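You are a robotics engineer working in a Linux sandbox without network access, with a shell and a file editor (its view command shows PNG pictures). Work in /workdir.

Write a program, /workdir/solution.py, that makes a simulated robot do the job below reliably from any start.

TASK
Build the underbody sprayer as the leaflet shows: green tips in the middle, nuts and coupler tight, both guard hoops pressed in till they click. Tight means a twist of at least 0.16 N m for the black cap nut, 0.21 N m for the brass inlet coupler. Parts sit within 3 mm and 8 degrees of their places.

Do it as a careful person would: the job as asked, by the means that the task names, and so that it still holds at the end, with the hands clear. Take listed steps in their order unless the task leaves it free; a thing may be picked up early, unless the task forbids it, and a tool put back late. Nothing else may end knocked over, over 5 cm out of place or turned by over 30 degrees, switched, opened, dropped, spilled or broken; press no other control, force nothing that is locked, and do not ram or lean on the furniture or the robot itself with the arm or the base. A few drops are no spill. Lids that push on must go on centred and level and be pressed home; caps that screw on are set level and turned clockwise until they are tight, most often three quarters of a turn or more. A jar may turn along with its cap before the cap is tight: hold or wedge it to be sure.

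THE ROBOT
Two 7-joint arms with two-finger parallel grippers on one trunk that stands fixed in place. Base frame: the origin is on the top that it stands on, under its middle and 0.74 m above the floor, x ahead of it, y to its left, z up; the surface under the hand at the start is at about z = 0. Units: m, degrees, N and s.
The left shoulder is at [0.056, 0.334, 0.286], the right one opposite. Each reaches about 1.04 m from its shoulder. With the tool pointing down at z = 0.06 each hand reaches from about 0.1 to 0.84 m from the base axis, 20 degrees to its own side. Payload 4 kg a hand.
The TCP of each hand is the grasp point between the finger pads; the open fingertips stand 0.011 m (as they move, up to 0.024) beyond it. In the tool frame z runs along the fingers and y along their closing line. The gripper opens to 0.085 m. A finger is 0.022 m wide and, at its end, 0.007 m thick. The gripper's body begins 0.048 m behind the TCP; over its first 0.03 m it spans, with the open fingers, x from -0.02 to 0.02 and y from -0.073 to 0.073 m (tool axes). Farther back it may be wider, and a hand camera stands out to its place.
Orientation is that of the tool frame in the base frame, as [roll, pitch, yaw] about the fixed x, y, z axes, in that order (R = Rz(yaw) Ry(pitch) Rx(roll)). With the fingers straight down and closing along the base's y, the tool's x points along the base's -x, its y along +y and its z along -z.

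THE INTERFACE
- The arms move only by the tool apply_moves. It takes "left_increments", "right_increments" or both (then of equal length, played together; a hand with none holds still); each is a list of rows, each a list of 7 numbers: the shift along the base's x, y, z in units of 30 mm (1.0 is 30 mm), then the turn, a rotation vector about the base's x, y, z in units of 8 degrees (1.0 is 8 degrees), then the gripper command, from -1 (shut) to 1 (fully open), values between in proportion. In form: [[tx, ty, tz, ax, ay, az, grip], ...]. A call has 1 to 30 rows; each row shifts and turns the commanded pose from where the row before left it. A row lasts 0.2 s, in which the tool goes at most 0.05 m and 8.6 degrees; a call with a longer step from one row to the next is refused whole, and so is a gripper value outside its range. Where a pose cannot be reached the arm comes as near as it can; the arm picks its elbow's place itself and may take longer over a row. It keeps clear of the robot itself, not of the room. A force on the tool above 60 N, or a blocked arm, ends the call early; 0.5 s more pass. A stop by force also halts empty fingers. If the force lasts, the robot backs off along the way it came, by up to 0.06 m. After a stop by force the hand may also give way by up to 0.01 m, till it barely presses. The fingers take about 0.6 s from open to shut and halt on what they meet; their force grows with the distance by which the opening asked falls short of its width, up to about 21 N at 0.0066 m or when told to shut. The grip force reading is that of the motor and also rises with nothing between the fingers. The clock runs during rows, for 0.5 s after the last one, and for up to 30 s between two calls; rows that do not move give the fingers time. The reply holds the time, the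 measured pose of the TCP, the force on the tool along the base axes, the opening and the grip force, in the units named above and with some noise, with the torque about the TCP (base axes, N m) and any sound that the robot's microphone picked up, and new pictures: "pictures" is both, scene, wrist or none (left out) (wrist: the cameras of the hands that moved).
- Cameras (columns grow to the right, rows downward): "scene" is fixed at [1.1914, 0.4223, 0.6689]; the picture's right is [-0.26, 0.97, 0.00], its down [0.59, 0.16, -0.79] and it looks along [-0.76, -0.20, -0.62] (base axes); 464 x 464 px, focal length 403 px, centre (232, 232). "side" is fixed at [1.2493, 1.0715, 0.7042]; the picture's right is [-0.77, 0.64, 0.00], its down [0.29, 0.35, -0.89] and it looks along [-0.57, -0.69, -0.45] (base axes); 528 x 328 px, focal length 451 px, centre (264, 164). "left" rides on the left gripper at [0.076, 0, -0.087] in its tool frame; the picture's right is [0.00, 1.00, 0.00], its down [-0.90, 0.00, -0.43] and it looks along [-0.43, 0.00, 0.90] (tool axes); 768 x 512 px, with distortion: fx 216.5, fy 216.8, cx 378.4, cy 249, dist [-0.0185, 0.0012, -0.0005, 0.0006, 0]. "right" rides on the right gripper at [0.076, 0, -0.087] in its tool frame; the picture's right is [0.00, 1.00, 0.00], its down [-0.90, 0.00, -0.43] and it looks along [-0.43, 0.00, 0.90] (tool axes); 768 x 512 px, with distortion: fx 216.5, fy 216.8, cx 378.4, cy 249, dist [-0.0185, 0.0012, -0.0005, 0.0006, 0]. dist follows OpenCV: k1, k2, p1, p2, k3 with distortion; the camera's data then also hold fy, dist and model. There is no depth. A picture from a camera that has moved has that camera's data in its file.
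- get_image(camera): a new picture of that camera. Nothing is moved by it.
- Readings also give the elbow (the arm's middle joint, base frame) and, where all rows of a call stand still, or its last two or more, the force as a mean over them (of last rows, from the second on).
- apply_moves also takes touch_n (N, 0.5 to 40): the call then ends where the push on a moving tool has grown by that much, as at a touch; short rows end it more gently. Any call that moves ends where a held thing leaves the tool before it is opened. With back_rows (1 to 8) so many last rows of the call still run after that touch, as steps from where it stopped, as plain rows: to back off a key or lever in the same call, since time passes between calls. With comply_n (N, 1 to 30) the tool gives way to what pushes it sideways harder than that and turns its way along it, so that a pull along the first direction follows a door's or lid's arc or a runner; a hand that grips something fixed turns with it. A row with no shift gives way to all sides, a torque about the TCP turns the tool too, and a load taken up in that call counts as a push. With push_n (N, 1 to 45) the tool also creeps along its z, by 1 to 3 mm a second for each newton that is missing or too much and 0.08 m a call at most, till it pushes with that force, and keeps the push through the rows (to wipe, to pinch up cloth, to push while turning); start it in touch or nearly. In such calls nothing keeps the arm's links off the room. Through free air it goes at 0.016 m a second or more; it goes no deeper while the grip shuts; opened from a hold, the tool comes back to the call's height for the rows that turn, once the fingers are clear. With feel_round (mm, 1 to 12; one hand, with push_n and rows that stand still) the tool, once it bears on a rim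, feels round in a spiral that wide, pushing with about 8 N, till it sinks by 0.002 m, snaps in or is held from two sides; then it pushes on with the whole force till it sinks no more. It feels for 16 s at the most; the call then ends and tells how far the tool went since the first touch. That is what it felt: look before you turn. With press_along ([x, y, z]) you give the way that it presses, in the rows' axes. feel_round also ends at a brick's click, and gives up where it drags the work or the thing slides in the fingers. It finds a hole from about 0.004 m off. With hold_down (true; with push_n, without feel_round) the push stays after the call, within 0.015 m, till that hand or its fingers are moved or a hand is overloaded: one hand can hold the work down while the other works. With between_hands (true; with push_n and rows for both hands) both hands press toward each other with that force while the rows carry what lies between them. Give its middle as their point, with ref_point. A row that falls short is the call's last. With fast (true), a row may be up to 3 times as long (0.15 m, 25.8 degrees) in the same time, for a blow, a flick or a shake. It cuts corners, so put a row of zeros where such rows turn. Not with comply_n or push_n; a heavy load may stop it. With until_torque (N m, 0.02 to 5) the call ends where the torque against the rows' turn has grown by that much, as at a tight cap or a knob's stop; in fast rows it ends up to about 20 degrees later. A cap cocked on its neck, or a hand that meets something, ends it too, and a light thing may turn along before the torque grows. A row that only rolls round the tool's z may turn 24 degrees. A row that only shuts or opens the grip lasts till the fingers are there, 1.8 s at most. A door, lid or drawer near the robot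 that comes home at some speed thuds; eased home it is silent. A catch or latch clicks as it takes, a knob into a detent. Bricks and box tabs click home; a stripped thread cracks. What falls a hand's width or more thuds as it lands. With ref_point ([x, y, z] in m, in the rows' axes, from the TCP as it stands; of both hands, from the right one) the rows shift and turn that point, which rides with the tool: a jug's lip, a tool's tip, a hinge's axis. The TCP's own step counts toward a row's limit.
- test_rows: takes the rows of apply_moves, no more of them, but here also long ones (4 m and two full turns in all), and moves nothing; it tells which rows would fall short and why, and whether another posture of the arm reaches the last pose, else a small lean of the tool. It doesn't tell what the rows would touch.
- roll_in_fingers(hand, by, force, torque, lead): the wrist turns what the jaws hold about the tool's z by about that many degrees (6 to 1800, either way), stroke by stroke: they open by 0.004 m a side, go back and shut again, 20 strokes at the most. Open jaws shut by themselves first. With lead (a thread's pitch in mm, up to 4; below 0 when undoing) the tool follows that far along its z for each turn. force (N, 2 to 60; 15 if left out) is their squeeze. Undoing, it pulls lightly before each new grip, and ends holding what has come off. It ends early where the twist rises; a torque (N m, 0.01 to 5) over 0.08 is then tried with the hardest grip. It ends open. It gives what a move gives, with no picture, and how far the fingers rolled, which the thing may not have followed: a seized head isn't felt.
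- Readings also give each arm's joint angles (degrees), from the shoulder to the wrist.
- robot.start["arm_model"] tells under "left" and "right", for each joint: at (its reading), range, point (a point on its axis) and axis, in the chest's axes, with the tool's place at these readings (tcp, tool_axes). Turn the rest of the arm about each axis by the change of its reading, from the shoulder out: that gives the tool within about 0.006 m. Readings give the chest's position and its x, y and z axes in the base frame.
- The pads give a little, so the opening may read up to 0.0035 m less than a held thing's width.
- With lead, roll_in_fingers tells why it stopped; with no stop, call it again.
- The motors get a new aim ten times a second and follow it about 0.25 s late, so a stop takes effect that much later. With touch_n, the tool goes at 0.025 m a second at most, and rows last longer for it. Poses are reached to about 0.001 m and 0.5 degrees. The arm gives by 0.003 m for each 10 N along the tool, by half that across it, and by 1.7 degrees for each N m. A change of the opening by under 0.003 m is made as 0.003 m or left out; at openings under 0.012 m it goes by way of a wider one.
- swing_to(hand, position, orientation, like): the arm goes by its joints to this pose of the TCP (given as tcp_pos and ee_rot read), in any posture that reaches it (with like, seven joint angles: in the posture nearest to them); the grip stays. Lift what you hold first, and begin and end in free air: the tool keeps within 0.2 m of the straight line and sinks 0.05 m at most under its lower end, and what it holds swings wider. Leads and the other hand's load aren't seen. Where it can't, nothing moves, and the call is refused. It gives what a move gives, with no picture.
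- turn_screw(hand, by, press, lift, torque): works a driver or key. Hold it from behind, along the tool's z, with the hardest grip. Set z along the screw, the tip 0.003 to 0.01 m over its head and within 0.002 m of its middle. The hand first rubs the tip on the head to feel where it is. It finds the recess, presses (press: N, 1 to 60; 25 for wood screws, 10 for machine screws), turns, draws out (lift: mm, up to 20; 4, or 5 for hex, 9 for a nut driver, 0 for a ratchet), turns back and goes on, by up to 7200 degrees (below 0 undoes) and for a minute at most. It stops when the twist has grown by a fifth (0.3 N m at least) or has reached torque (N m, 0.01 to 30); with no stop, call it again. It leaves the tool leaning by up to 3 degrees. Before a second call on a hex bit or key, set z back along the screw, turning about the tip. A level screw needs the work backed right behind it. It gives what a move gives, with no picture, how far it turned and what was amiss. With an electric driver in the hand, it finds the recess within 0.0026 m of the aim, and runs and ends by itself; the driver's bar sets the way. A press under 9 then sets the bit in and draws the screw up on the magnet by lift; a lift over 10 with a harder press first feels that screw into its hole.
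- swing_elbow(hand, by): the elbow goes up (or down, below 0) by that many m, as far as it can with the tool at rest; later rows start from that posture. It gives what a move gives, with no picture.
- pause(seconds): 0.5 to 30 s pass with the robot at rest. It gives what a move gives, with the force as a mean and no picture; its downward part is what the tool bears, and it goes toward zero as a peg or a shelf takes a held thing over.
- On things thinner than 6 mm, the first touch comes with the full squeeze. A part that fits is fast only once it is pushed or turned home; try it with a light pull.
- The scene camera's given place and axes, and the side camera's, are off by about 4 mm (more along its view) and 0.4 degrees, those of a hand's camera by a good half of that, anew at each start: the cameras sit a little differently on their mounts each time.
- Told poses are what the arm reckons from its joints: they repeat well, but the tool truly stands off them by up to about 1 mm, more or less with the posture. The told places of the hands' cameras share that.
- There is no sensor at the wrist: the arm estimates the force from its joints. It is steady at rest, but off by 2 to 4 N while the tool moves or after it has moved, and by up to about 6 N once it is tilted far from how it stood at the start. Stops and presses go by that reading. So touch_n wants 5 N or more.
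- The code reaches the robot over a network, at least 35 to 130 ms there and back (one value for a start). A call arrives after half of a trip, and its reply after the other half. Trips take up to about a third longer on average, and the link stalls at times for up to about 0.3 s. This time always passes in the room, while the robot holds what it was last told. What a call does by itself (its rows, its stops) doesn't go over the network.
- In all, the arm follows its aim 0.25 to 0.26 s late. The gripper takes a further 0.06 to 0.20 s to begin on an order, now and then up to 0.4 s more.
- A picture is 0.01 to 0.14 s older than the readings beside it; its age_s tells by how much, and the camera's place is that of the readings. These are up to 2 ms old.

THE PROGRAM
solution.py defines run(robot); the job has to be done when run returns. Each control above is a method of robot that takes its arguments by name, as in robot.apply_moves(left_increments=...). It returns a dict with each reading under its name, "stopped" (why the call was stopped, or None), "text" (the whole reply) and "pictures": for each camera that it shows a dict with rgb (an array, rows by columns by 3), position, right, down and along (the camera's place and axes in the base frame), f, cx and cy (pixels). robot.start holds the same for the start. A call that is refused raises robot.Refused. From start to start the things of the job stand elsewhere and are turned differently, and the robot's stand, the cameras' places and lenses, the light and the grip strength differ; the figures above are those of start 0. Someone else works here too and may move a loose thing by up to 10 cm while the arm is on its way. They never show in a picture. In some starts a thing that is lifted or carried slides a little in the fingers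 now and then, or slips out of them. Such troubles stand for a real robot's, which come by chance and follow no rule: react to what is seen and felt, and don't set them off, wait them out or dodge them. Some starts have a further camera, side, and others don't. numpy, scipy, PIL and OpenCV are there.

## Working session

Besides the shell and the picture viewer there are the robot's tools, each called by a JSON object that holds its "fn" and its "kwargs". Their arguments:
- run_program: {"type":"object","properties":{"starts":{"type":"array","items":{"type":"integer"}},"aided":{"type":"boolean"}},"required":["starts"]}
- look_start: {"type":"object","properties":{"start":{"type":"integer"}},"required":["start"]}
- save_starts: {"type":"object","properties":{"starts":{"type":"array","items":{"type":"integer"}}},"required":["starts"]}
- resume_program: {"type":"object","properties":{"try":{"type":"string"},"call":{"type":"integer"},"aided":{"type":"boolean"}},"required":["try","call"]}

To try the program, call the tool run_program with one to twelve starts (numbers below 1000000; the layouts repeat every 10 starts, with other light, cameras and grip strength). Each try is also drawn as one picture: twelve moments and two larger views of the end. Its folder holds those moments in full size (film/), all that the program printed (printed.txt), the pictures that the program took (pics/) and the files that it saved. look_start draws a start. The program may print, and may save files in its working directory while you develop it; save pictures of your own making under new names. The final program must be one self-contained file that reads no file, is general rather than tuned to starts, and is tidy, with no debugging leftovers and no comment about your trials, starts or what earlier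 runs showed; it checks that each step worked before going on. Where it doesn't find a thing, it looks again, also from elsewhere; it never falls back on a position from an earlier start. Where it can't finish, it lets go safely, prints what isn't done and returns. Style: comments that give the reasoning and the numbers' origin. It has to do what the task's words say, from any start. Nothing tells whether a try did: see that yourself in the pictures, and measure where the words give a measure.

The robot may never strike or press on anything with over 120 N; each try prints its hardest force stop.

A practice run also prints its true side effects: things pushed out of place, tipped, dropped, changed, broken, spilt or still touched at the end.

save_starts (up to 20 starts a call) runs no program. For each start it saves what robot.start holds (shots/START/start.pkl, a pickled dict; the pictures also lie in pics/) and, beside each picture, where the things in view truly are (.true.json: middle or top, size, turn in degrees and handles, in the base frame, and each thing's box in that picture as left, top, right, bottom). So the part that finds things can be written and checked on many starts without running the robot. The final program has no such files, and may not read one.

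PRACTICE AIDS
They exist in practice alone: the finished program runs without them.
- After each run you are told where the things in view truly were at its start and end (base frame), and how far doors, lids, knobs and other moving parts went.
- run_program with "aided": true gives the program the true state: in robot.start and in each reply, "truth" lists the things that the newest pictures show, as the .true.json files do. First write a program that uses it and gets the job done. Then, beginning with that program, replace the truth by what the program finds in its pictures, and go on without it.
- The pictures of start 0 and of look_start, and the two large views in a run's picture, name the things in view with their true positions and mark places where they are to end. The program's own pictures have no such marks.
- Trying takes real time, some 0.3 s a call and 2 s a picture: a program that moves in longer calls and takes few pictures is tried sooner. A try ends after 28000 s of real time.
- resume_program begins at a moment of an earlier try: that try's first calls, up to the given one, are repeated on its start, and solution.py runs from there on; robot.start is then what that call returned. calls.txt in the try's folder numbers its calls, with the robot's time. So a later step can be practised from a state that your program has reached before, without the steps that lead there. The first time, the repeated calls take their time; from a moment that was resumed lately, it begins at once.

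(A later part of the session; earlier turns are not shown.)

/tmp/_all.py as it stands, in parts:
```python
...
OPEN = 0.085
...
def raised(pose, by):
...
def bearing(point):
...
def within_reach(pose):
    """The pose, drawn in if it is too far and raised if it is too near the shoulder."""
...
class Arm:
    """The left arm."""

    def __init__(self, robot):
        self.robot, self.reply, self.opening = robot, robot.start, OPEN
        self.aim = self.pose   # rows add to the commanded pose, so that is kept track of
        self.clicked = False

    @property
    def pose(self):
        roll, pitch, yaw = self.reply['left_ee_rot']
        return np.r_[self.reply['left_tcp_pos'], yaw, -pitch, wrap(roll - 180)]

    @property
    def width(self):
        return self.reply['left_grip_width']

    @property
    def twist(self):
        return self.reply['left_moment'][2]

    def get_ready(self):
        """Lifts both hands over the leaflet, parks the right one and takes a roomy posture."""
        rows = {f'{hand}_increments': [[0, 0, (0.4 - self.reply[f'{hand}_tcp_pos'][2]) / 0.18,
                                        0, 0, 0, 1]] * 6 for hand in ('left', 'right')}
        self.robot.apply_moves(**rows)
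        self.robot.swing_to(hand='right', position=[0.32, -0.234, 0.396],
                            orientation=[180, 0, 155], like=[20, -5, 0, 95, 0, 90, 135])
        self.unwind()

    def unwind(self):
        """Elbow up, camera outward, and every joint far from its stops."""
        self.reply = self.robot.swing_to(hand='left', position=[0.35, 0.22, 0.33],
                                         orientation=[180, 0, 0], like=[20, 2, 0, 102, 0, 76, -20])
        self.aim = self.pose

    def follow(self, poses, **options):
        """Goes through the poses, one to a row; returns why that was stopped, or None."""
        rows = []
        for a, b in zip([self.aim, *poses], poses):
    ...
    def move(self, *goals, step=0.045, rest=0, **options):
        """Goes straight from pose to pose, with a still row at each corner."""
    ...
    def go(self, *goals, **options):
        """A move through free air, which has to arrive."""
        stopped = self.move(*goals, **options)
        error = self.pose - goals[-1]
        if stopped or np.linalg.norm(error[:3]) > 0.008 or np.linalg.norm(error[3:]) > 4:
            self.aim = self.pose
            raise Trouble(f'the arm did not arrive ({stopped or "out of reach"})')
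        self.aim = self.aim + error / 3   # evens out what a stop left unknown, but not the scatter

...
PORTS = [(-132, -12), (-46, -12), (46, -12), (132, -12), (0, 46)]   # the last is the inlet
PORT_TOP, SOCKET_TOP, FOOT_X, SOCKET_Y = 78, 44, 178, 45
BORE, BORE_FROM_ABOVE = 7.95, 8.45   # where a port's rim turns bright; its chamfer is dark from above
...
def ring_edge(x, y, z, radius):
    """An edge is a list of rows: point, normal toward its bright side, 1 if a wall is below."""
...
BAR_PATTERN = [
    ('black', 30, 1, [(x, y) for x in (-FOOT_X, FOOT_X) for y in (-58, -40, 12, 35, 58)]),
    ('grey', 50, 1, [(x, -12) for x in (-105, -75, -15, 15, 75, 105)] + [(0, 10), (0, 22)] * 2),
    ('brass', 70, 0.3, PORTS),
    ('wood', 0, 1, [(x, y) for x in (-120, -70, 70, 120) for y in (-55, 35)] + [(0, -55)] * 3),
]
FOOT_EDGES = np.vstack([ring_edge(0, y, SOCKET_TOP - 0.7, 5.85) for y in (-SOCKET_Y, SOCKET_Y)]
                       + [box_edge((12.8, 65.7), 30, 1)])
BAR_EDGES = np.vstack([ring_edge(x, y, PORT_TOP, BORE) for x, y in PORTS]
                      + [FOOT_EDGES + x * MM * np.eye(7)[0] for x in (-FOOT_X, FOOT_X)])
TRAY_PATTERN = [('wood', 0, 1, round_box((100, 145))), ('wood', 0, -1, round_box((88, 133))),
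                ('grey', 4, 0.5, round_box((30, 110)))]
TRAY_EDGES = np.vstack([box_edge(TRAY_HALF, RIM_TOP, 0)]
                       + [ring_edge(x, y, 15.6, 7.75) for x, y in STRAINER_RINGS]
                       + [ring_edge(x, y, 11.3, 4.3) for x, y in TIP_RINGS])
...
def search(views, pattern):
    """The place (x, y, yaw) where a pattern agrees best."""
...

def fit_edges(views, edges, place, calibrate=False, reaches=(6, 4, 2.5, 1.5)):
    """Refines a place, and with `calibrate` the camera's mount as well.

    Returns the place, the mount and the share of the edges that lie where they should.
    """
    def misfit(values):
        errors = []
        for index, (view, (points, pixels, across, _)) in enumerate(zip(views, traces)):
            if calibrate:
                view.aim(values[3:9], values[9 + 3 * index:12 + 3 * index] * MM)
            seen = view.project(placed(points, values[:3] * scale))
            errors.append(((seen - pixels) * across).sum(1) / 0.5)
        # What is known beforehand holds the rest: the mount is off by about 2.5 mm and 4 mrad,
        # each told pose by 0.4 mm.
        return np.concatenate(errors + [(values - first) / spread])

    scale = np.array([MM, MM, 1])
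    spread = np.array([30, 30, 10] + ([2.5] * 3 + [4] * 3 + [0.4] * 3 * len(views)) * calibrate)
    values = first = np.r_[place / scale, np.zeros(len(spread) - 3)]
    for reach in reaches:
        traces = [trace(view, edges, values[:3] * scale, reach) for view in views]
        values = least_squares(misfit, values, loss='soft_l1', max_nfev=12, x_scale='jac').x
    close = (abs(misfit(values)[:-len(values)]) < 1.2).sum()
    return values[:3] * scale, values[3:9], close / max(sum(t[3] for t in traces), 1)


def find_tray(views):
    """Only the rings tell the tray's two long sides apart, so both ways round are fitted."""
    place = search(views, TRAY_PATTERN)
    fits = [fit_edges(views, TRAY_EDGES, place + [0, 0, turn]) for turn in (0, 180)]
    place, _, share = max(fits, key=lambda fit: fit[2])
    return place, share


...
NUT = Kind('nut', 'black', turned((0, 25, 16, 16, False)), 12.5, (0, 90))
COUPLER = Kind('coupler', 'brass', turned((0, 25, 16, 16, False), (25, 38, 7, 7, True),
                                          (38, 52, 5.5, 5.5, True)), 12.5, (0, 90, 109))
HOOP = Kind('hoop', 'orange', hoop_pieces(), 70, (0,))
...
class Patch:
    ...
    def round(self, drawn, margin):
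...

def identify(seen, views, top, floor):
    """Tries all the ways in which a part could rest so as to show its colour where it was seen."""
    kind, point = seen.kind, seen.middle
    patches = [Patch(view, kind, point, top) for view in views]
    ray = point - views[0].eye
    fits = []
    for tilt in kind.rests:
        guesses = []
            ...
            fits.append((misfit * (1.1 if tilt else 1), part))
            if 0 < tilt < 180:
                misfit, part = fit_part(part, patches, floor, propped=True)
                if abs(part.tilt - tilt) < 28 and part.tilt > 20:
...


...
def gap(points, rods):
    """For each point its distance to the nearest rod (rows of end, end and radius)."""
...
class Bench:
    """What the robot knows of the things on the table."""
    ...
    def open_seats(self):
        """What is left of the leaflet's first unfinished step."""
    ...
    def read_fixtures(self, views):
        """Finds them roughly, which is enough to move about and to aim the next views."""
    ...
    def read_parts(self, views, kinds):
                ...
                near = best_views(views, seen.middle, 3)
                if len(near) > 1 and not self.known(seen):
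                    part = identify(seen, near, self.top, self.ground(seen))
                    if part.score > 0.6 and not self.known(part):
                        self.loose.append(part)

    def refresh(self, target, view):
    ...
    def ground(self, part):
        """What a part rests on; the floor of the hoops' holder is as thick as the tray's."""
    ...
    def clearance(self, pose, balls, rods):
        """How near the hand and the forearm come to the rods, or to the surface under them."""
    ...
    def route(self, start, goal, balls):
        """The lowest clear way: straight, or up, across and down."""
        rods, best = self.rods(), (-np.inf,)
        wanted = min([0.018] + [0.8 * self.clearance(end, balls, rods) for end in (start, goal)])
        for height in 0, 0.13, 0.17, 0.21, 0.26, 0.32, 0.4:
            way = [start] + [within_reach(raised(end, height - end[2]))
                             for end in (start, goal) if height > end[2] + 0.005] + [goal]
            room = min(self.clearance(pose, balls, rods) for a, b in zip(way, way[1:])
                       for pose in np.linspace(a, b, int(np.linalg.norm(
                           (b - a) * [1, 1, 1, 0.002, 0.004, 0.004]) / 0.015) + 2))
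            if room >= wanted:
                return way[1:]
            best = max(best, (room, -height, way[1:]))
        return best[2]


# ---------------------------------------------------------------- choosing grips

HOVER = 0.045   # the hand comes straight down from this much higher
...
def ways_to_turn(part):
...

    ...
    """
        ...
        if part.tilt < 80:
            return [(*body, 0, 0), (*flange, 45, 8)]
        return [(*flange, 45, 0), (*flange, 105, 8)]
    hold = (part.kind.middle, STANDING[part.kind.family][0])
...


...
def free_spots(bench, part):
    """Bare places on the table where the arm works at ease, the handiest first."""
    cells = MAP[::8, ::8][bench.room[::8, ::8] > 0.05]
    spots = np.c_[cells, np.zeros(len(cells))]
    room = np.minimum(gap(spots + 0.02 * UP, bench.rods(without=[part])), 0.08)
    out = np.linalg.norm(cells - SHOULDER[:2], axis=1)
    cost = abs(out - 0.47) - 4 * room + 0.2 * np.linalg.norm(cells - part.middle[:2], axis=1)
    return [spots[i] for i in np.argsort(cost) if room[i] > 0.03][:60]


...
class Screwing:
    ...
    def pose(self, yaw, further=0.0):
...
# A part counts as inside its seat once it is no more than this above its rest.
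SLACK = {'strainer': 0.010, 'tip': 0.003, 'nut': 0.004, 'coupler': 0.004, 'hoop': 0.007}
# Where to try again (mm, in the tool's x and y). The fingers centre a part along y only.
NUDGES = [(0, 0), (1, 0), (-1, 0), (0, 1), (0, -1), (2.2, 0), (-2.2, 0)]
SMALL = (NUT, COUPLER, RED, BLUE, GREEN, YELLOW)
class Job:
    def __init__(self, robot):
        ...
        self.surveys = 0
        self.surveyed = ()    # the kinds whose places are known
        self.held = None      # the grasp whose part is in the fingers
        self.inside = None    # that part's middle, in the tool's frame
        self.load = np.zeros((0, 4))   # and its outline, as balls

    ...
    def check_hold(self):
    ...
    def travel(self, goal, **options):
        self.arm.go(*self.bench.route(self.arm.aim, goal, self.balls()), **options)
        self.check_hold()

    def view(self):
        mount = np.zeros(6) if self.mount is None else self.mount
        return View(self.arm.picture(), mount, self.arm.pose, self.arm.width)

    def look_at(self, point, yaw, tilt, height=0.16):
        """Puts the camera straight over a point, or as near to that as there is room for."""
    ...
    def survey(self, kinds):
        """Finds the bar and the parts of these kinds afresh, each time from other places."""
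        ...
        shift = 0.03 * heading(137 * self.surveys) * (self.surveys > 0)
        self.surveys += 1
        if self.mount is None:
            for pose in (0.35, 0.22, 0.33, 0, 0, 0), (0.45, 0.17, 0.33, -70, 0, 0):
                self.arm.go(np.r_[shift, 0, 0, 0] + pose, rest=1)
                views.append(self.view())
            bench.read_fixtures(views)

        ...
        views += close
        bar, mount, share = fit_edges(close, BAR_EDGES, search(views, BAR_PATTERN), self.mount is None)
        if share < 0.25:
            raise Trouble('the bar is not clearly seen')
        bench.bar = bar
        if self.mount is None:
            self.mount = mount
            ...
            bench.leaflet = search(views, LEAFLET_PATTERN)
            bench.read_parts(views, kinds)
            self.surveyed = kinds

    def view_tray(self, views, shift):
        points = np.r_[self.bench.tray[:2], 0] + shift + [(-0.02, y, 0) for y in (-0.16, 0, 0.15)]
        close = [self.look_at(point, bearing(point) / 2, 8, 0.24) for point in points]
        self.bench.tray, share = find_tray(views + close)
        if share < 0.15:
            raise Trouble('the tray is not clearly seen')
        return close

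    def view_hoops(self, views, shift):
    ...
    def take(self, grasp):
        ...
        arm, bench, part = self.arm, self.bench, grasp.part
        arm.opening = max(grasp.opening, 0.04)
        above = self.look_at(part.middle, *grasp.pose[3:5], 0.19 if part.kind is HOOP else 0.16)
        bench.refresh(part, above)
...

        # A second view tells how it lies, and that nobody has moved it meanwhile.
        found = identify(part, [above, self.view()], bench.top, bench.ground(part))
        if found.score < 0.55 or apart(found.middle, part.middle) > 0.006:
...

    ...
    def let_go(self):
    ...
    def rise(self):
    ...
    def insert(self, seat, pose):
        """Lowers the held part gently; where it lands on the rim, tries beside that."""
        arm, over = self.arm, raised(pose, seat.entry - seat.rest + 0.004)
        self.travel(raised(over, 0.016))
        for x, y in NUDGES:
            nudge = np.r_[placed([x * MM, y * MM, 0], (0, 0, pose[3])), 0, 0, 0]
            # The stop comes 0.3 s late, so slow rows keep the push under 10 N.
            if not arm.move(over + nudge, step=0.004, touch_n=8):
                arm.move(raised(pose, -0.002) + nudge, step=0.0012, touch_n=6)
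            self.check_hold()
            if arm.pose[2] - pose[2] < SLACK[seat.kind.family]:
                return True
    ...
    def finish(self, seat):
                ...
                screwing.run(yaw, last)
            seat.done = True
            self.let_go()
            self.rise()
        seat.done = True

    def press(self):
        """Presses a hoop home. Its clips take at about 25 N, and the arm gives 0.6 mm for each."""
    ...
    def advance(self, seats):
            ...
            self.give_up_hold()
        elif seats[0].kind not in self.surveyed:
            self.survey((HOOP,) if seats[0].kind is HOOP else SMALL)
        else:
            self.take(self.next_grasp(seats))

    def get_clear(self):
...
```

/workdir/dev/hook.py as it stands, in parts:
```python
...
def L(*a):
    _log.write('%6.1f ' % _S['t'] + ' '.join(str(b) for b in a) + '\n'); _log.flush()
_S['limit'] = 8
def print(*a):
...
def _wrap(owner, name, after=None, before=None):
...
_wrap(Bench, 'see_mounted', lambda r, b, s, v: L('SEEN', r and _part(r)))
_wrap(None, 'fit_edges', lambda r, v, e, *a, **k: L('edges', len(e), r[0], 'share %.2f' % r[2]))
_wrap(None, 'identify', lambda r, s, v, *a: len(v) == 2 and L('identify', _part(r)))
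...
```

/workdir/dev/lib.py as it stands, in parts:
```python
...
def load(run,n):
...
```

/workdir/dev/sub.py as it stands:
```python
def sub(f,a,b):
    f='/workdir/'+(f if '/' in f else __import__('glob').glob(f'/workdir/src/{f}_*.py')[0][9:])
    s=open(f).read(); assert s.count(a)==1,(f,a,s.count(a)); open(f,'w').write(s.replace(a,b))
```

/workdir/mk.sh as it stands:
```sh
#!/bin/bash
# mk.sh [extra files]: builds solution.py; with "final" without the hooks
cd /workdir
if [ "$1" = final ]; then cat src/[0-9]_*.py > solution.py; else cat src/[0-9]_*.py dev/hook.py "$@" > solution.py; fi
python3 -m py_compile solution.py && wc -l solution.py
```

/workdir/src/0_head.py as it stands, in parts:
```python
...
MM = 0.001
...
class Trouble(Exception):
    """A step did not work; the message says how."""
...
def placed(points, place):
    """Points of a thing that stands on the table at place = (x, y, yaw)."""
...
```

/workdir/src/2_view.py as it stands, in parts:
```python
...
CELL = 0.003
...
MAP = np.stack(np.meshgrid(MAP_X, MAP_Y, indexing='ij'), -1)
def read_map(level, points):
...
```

```bash
cd /workdir && python3 - <<'E'
import sys; sys.path.insert(0,'dev')
from sub import sub
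# --- arm
sub('1','''    def get_ready(self):''','''    @property
    def wound_up(self):
        """Turns of the hand creep into shoulder and forearm, until one of them meets its stop."""
        joints = np.abs(self.reply['left_joint angles'])
        return joints[0] > 110 or joints[2] > 40 or joints[4] > 60

    def get_ready(self):''')
sub('1','''            raise Trouble(f'the arm did not arrive ({stopped or "out of reach"})')''',
'''            raise Trouble(f'a move ended early ({stopped or "out of reach"})')''')
# --- fixtures
sub('3','''BAR_EDGES = np.vstack([ring_edge(x, y, PORT_TOP, BORE) for x, y in PORTS]
                      + [FOOT_EDGES + x * MM * np.eye(7)[0] for x in (-FOOT_X, FOOT_X)])
''','''FEET_EDGES = np.vstack([FOOT_EDGES + x * MM * np.eye(7)[0] for x in (-FOOT_X, FOOT_X)])
''')
sub('3','''def fit_edges(views, edges, place, calibrate=False, reaches=(6, 4, 2.5, 1.5)):
    """Refines a place, and with `calibrate` the camera's mount as well.

    Returns the place, the mount and the share of the edges that lie where they should.
    """
    def misfit(values):
        errors = []
        for index, (view, (points, pixels, across, _)) in enumerate(zip(views, traces)):
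            if calibrate:
                view.aim(values[3:9], values[9 + 3 * index:12 + 3 * index] * MM)
            seen''','''def fit_edges(views, edges, place, mount=(), reaches=(6, 4, 2.5, 1.5)):
    """Refines a place and, if a guess for it is given, the camera's mount as well.

    Returns the place, the mount and the share of the edges that lie where they should.
    """
    def aim(values):
        for view, shift in zip(views, values[9:].reshape(-1, 3)):
            view.aim(values[3:9], shift * MM)

    def misfit(values):
        aim(values)
        errors = []
        for view, (points, pixels, across, _) in zip(views, traces):
            seen''')
sub('3','''        return np.concatenate(errors + [(values - first) / spread])

    scale = np.array([MM, MM, 1])
    spread = np.array([30, 30, 10] + ([2.5] * 3 + [4] * 3 + [0.4] * 3 * len(views)) * calibrate)
    values = first = np.r_[place / scale, np.zeros(len(spread) - 3)]
    for reach in reaches:
''','''        return np.concatenate(errors + [(values - known) / spread])

    scale = np.array([MM, MM, 1])
    spread = np.array([30, 30, 10] + ([2.5] * 3 + [4] * 3 + [0.4] * 3 * len(views)) * any(np.shape(mount)))
    known = np.r_[place / scale, np.zeros(len(spread) - 3)]
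    values = np.r_[known[:3], mount, known[9:]]
    for reach in reaches:
        aim(values)
''')
sub('3','''def find_tray(views):
    """Only the rings tell the tray's two long sides apart, so both ways round are fitted."""
    place = search(views, TRAY_PATTERN)
    fits = [fit_edges(views, TRAY_EDGES, place + [0, 0, turn]) for turn in (0, 180)]
    place, _, share = max(fits, key=lambda fit: fit[2])
    return place, share
''','''def best_fit(views, edges, place, turns=(0,), mounts=((),)):
    """An edge is only found from nearby, so several guesses round the place are refined."""
    return max((fit_edges(views, edges, place + [x * MM, y * MM, turn], mount)
                for x, y, turn, mount in product((0, -3, 3), (0, -3, 3), turns, mounts)),
               key=lambda fit: fit[2])
''')
# --- parts: identify moves its context to the bench
sub('4','''def identify(seen, views, top, floor):''','''def identify(seen, views, top, floor, may_lean):''')
sub('4',"            if 0 < tilt < 180:\n                misfit","            if 0 < tilt < 180 and may_lean:\n                misfit")
sub('5','''                if len(near) > 1 and not self.known(seen):
                    part = identify(seen, near, self.top, self.ground(seen))
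                    if part.score > 0.6 and not self.known(part):
                        self.loose.append(part)
''','''                if near and not self.known(seen):
                    part = self.identify(seen, near)
                    if part.score > (0.6 if len(near) > 1 else 0.75) and not self.known(part):
                        self.loose.append(part)

    def missing(self):
        """Whether the step at hand needs more parts of some kind than are known."""
        kinds = [seat.kind for seat in self.open_seats() if not seat.filled]
        return any(kinds.count(kind) > sum(part.kind is kind for part in self.loose) for kind in kinds)

    def identify(self, seen, views):
        near_something = gap(seen.middle[None], self.rods(without=[seen]))[0] < seen.kind.size + 0.003
        return identify(seen, views, self.top, self.ground(seen), near_something)

    def bar_edges(self):
        bare = [seat.spot for seat in self.steps[0] if not seat.filled]
        return np.vstack([FEET_EDGES] + [ring_edge(x, y, PORT_TOP, BORE) for x, y in bare])
''')
sub('5','''        """The lowest clear way: straight, or up, across and down."""
        rods, best = self.rods(), (-np.inf,)
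        wanted = min([0.018] + [0.8 * self.clearance(end, balls, rods) for end in (start, goal)])
        for height in 0, 0.13, 0.17, 0.21, 0.26, 0.32, 0.4:
            way = [start] + [within_reach(raised(end, height - end[2]))
                             for end in (start, goal) if height > end[2] + 0.005] + [goal]
''','''        """The lowest clear way: straight, or up, across and down.

        A hand that leans far would pass through the forearm's line as it turns, and flip the
        wrist over; so it comes upright for a large turn.
        """
        rods, best = self.rods(), (-np.inf,)
        wanted = min([0.018] + [0.8 * self.clearance(end, balls, rods) for end in (start, goal)])
        for height in 0, 0.13, 0.17, 0.21, 0.26, 0.32, 0.4:
            way = []
            for end in start, goal:
                corner = raised(end, max(height - end[2], 0))
                if abs(start[3] - goal[3]) > 45 and np.hypot(*end[4:]) > 16:
                    corner[4:] = 0
                if abs(corner - end).max() > 0.005:
                    way.append(within_reach(corner))
            way = [start, *way, goal]
''')
sub('6',"return [(*body, 0, 0), (*flange, 45, 8)]\n        return [(*flange, 45, 0), (*flange, 105, 8)]","return [(*body, 0, 0), (*flange, 42, 8)]\n        return [(*flange, 42, 0), (*flange, 105, 8)]")
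sub('6','''    """Bare places on the table where the arm works at ease, the handiest first."""
    cells = MAP[::8, ::8][bench.room[::8, ::8] > 0.05]
''','''    """Bare places on the table where the arm works at ease, the handiest first.

    A part that topples may roll, so places near the table's edge are the last choice.
    """
    cells = MAP[::8, ::8][bench.room[::8, ::8] > 0.045]
    inland = read_map(cv2.distanceTransform(bench.top, cv2.DIST_L2, 5) * CELL, cells)
''')
sub('6','''    cost = abs(out - 0.47) - 4 * room + 0.2 * np.linalg.norm(cells - part.middle[:2], axis=1)
''','''    cost = (abs(out - 0.47) - 4 * room - 3 * np.minimum(inland, 0.13)
            + 0.2 * np.linalg.norm(cells - part.middle[:2], axis=1))
''')
# --- job
sub('8','''    def view(self):''','''    def unwind(self):
        """Rises over the leaflet's top and takes a roomy posture again, if there is need."""
        arm = self.arm
        if arm.wound_up:
            arm.move(within_reach(raised(arm.aim, max(0.33 - arm.aim[2], 0))))
            arm.unwind()
            self.check_hold()

    def view(self):''')
sub('8','''        self.surveys += 1
        if self.mount is None:
''','''        self.surveys += 1
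        self.unwind()
        if not self.held:
            self.arm.opening = OPEN   # the fingers hide least so
        if self.mount is None:
''')
sub('8','''        bar, mount, share = fit_edges(close, BAR_EDGES, search(views, BAR_PATTERN), self.mount is None)
        if share < 0.25:
            raise Trouble('the bar is not clearly seen')
''','''        mounts = np.outer([0, -5, 5], np.eye(6)[2]) if self.mount is None else [()]
        bar, mount, share = best_fit(close, bench.bar_edges(), search(views, BAR_PATTERN), mounts=mounts)
        if share < (0.45 if self.mount is None else 0.25):   # a good fit has 0.7, or 0.5 later on
            raise Trouble('the bar is not clearly seen')
''')
sub('8','''            bench.read_parts(views, kinds)
            self.surveyed = kinds
''','''            bench.read_parts(views, kinds)
            if bench.missing():
                bench.read_parts(views + self.view_beside_bar(shift), kinds)
            self.surveyed = kinds
''')
sub('8','''        self.bench.tray, share = find_tray(views + close)
        if share < 0.15:
            raise Trouble('the tray is not clearly seen')
        return close
''','''        # Only the rings tell the tray's two long sides apart, so both ways round are tried.
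        tray, _, share = best_fit(views + close, TRAY_EDGES, search(views + close, TRAY_PATTERN), (0, 180))
        if share < 0.2:
            raise Trouble('the tray is not clearly seen')
        self.bench.tray = tray
        return close

    def view_beside_bar(self, shift):
        """Looks along both sides of the bar, where a part that fell may lie hidden."""
        spots = [(x, 0.09 * side, 0) for side in (-1, 1) for x in side * np.array([-0.2, 0, 0.2])]
        return [self.look_at(point, bearing(point), 0, 0.26) for point in placed(spots, self.bench.bar) + shift]
''')
sub('8','''        arm.opening = max(grasp.opening, 0.04)
''','''        self.unwind()
        arm.opening = max(grasp.opening, 0.04)
''')
sub('8',"found = identify(part, [above, self.view()], bench.top, bench.ground(part))","found = bench.identify(part, [above, self.view()])")
sub('8',"SLACK = {'strainer': 0.010, 'tip': 0.003, 'nut': 0.004, 'coupler': 0.004, 'hoop': 0.007}","SLACK = {'strainer': 0.010, 'tip': 0.003, 'nut': 0.0025, 'coupler': 0.0025, 'hoop': 0.007}")
sub('8','''        """Lowers the held part gently; where it lands on the rim, tries beside that."""
        arm, over = self.arm, raised(pose, seat.entry - seat.rest + 0.004)
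        self.travel(raised(over, 0.016))
        for x, y in NUDGES:
''','''        """Lowers the held part gently; where it lands on the rim, tries beside that."""
        def inside():
            self.check_hold()
            return arm.pose[2] - pose[2] < SLACK[seat.kind.family]

        arm, over = self.arm, raised(pose, seat.entry - seat.rest + 0.004)
        cap = seat.kind in (NUT, COUPLER)
        self.travel(raised(over, 0.016))
        for x, y in NUDGES[:3] if cap else NUDGES:
''')
sub('8','''            self.check_hold()
            if arm.pose[2] - pose[2] < SLACK[seat.kind.family]:
                return True
''','''            # A cap has under 1 mm of play, but sits firmly enough in the fingers to be guided in.
            for feeling in ({}, {'feel_round': 4}) if cap else ():
                if not inside():
                    arm.follow([arm.aim] * 10, push_n=7, **feeling)
            if inside():
                return True
''')
sub('8','''            seat.done = True
            self.let_go()
            self.rise()
        seat.done = True
''','''            seat.done = True
            self.let_go()
            self.rise()
            self.bar_known = False   # the bar is light, and screwing drags it a little
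        seat.done = True
''')
sub('8','''        elif seats[0].kind not in self.surveyed:
            self.survey((HOOP,) if seats[0].kind is HOOP else SMALL)
''','''        elif seats[0].kind not in self.surveyed:
            self.survey((HOOP,) if seats[0].kind is HOOP else SMALL)
        elif not self.bar_known:
            self.survey(())
''')
sub('8','''        bench.bar = bar
''','''        bench.bar, self.bar_known = bar, True
''')
sub('8','''        self.surveyed = ()    # the kinds whose places are known
''','''        self.surveyed = ()    # the kinds whose places are known
        self.bar_known = False
''')
s=open('dev/hook.py').read()
s=s.replace("_wrap(None, 'fit_edges', lambda r, v, e, *a, **k: L('edges', len(e), r[0], 'share %.2f' % r[2]))","_wrap(None, 'fit_edges', lambda r, v, e, *a, **k: len(v) == 1 and L('edges', len(e), r[0], 'share %.2f' % r[2]))\n_wrap(None, 'best_fit', lambda r, v, e, *a, **k: L('best', len(e), r[0], r[1], 'share %.2f' % r[2]))")
s=s.replace("_S['limit'] = 8","_S['limit'] = 10")
open('dev/hook.py','w').write(s)
E
cat > /tmp/t.py <<'E'
exec(open('dev/lib.py').read())
b=Bench()
V=[load('013_start37',n)[1] for n in range(0,8)]
t=time.time()
bar,m,s=best_fit(V[2:5],b.bar_edges(),search(V[:5],BAR_PATTERN),mounts=np.outer([0,-5,5],np.eye(6)[2])); print(bar,m,s,time.time()-t)
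for v in V: v.aim(m)
b.read_fixtures(V); b.bar=bar
tray,_,s=best_fit(V,TRAY_EDGES,search(V,TRAY_PATTERN),(0,180)); print(tray,s,time.time()-t); b.tray=tray
b.read_parts(V,SMALL); print(time.time()-t,b.missing())
for p in b.loose: print(p.kind.name,p.middle*1000,round(p.tilt),round(p.score,2))
print(np.array(free_spots(b,b.loose[4])[:8]).T)
for s in b.steps[0]: s.filled=True
for run,n in (('013_start33',98),('013_start33',106),('013_start33',113),('013_start39',59),('013_start39',62)):
    V=[load(run,k)[1] for k in range(n,n+3)]
    print(run,n,best_fit(V,b.bar_edges(),search(V,BAR_PATTERN)),[t for t in load(run,n)[0]['truth'] if 'bar' in t['name']][0]['centre'])
E
python3 /tmp/t.py
```

```text
[   0.296    0.188 -174.163] [-1.294  1.455  6.299 -4.478  3.133  1.686] 0.7645211930926217 3.57199764251709
[ 0.62   0.169 -0.176] 0.5851172273190621 6.44706916809082
14.655238628387451 False
black nut [576.483 281.541  16.5  ] 0 0.88
black nut [566.116 117.85   16.5  ] 0 0.93
black nut [566.369 221.442  16.5  ] 0 0.92
black nut [566.257 169.741  16.5  ] 0 0.91
brass coupler [467.142  66.137  15.885] 90 0.85
red strainer [677.886  64.892  31.5  ] 0 0.89
blue strainer [553.623 335.592  27.5  ] 0 0.87
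blue strainer [678.513 272.95   31.5  ] 0 0.88
blue strainer [663.323 331.59   27.5  ] 0 0.88
blue strainer [613.807 332.219  27.5  ] 0 0.86
green tip [641.566 224.245  15.   ] 0 0.85
green tip [628.126  96.966  15.   ] 0 0.84
yellow tip [622.786 273.917  15.   ] 0 0.75
yellow tip [622.319 169.329  15.   ] 0 0.72
[[0.4   0.4   0.376 0.4   0.376 0.352 0.352 0.376]
 [0.032 0.056 0.032 0.08  0.056 0.032 0.056 0.08 ]
 [0.    0.    0.    0.    0.    0.    0.    0.   ]]
013_start33 98 (array([  0.409,   0.119, 176.258]), array([], dtype=float64), np.float64(0.631578947368421)) [0.41, 0.117, 0.039]
013_start33 106 (array([  0.409,   0.119, 176.236]), array([], dtype=float64), np.float64(0.6752411575562701)) [0.41, 0.117, 0.039]
013_start33 113 (array([  0.408,   0.119, 176.229]), array([], dtype=float64), np.float64(0.6597938144329897)) [0.41, 0.117, 0.039]
013_start39 59 (array([  0.409,   0.202, 171.885]), array([], dtype=float64), np.float64(0.6928104575163399)) [0.409, 0.2, 0.039]
013_start39 62 (array([  0.41 ,   0.202, 171.911]), array([], dtype=float64), np.float64(0.610062893081761)) [0.409, 0.2, 0.039]
```

```bash
cd /workdir && ./mk.sh
```

```text
1682 solution.py
```

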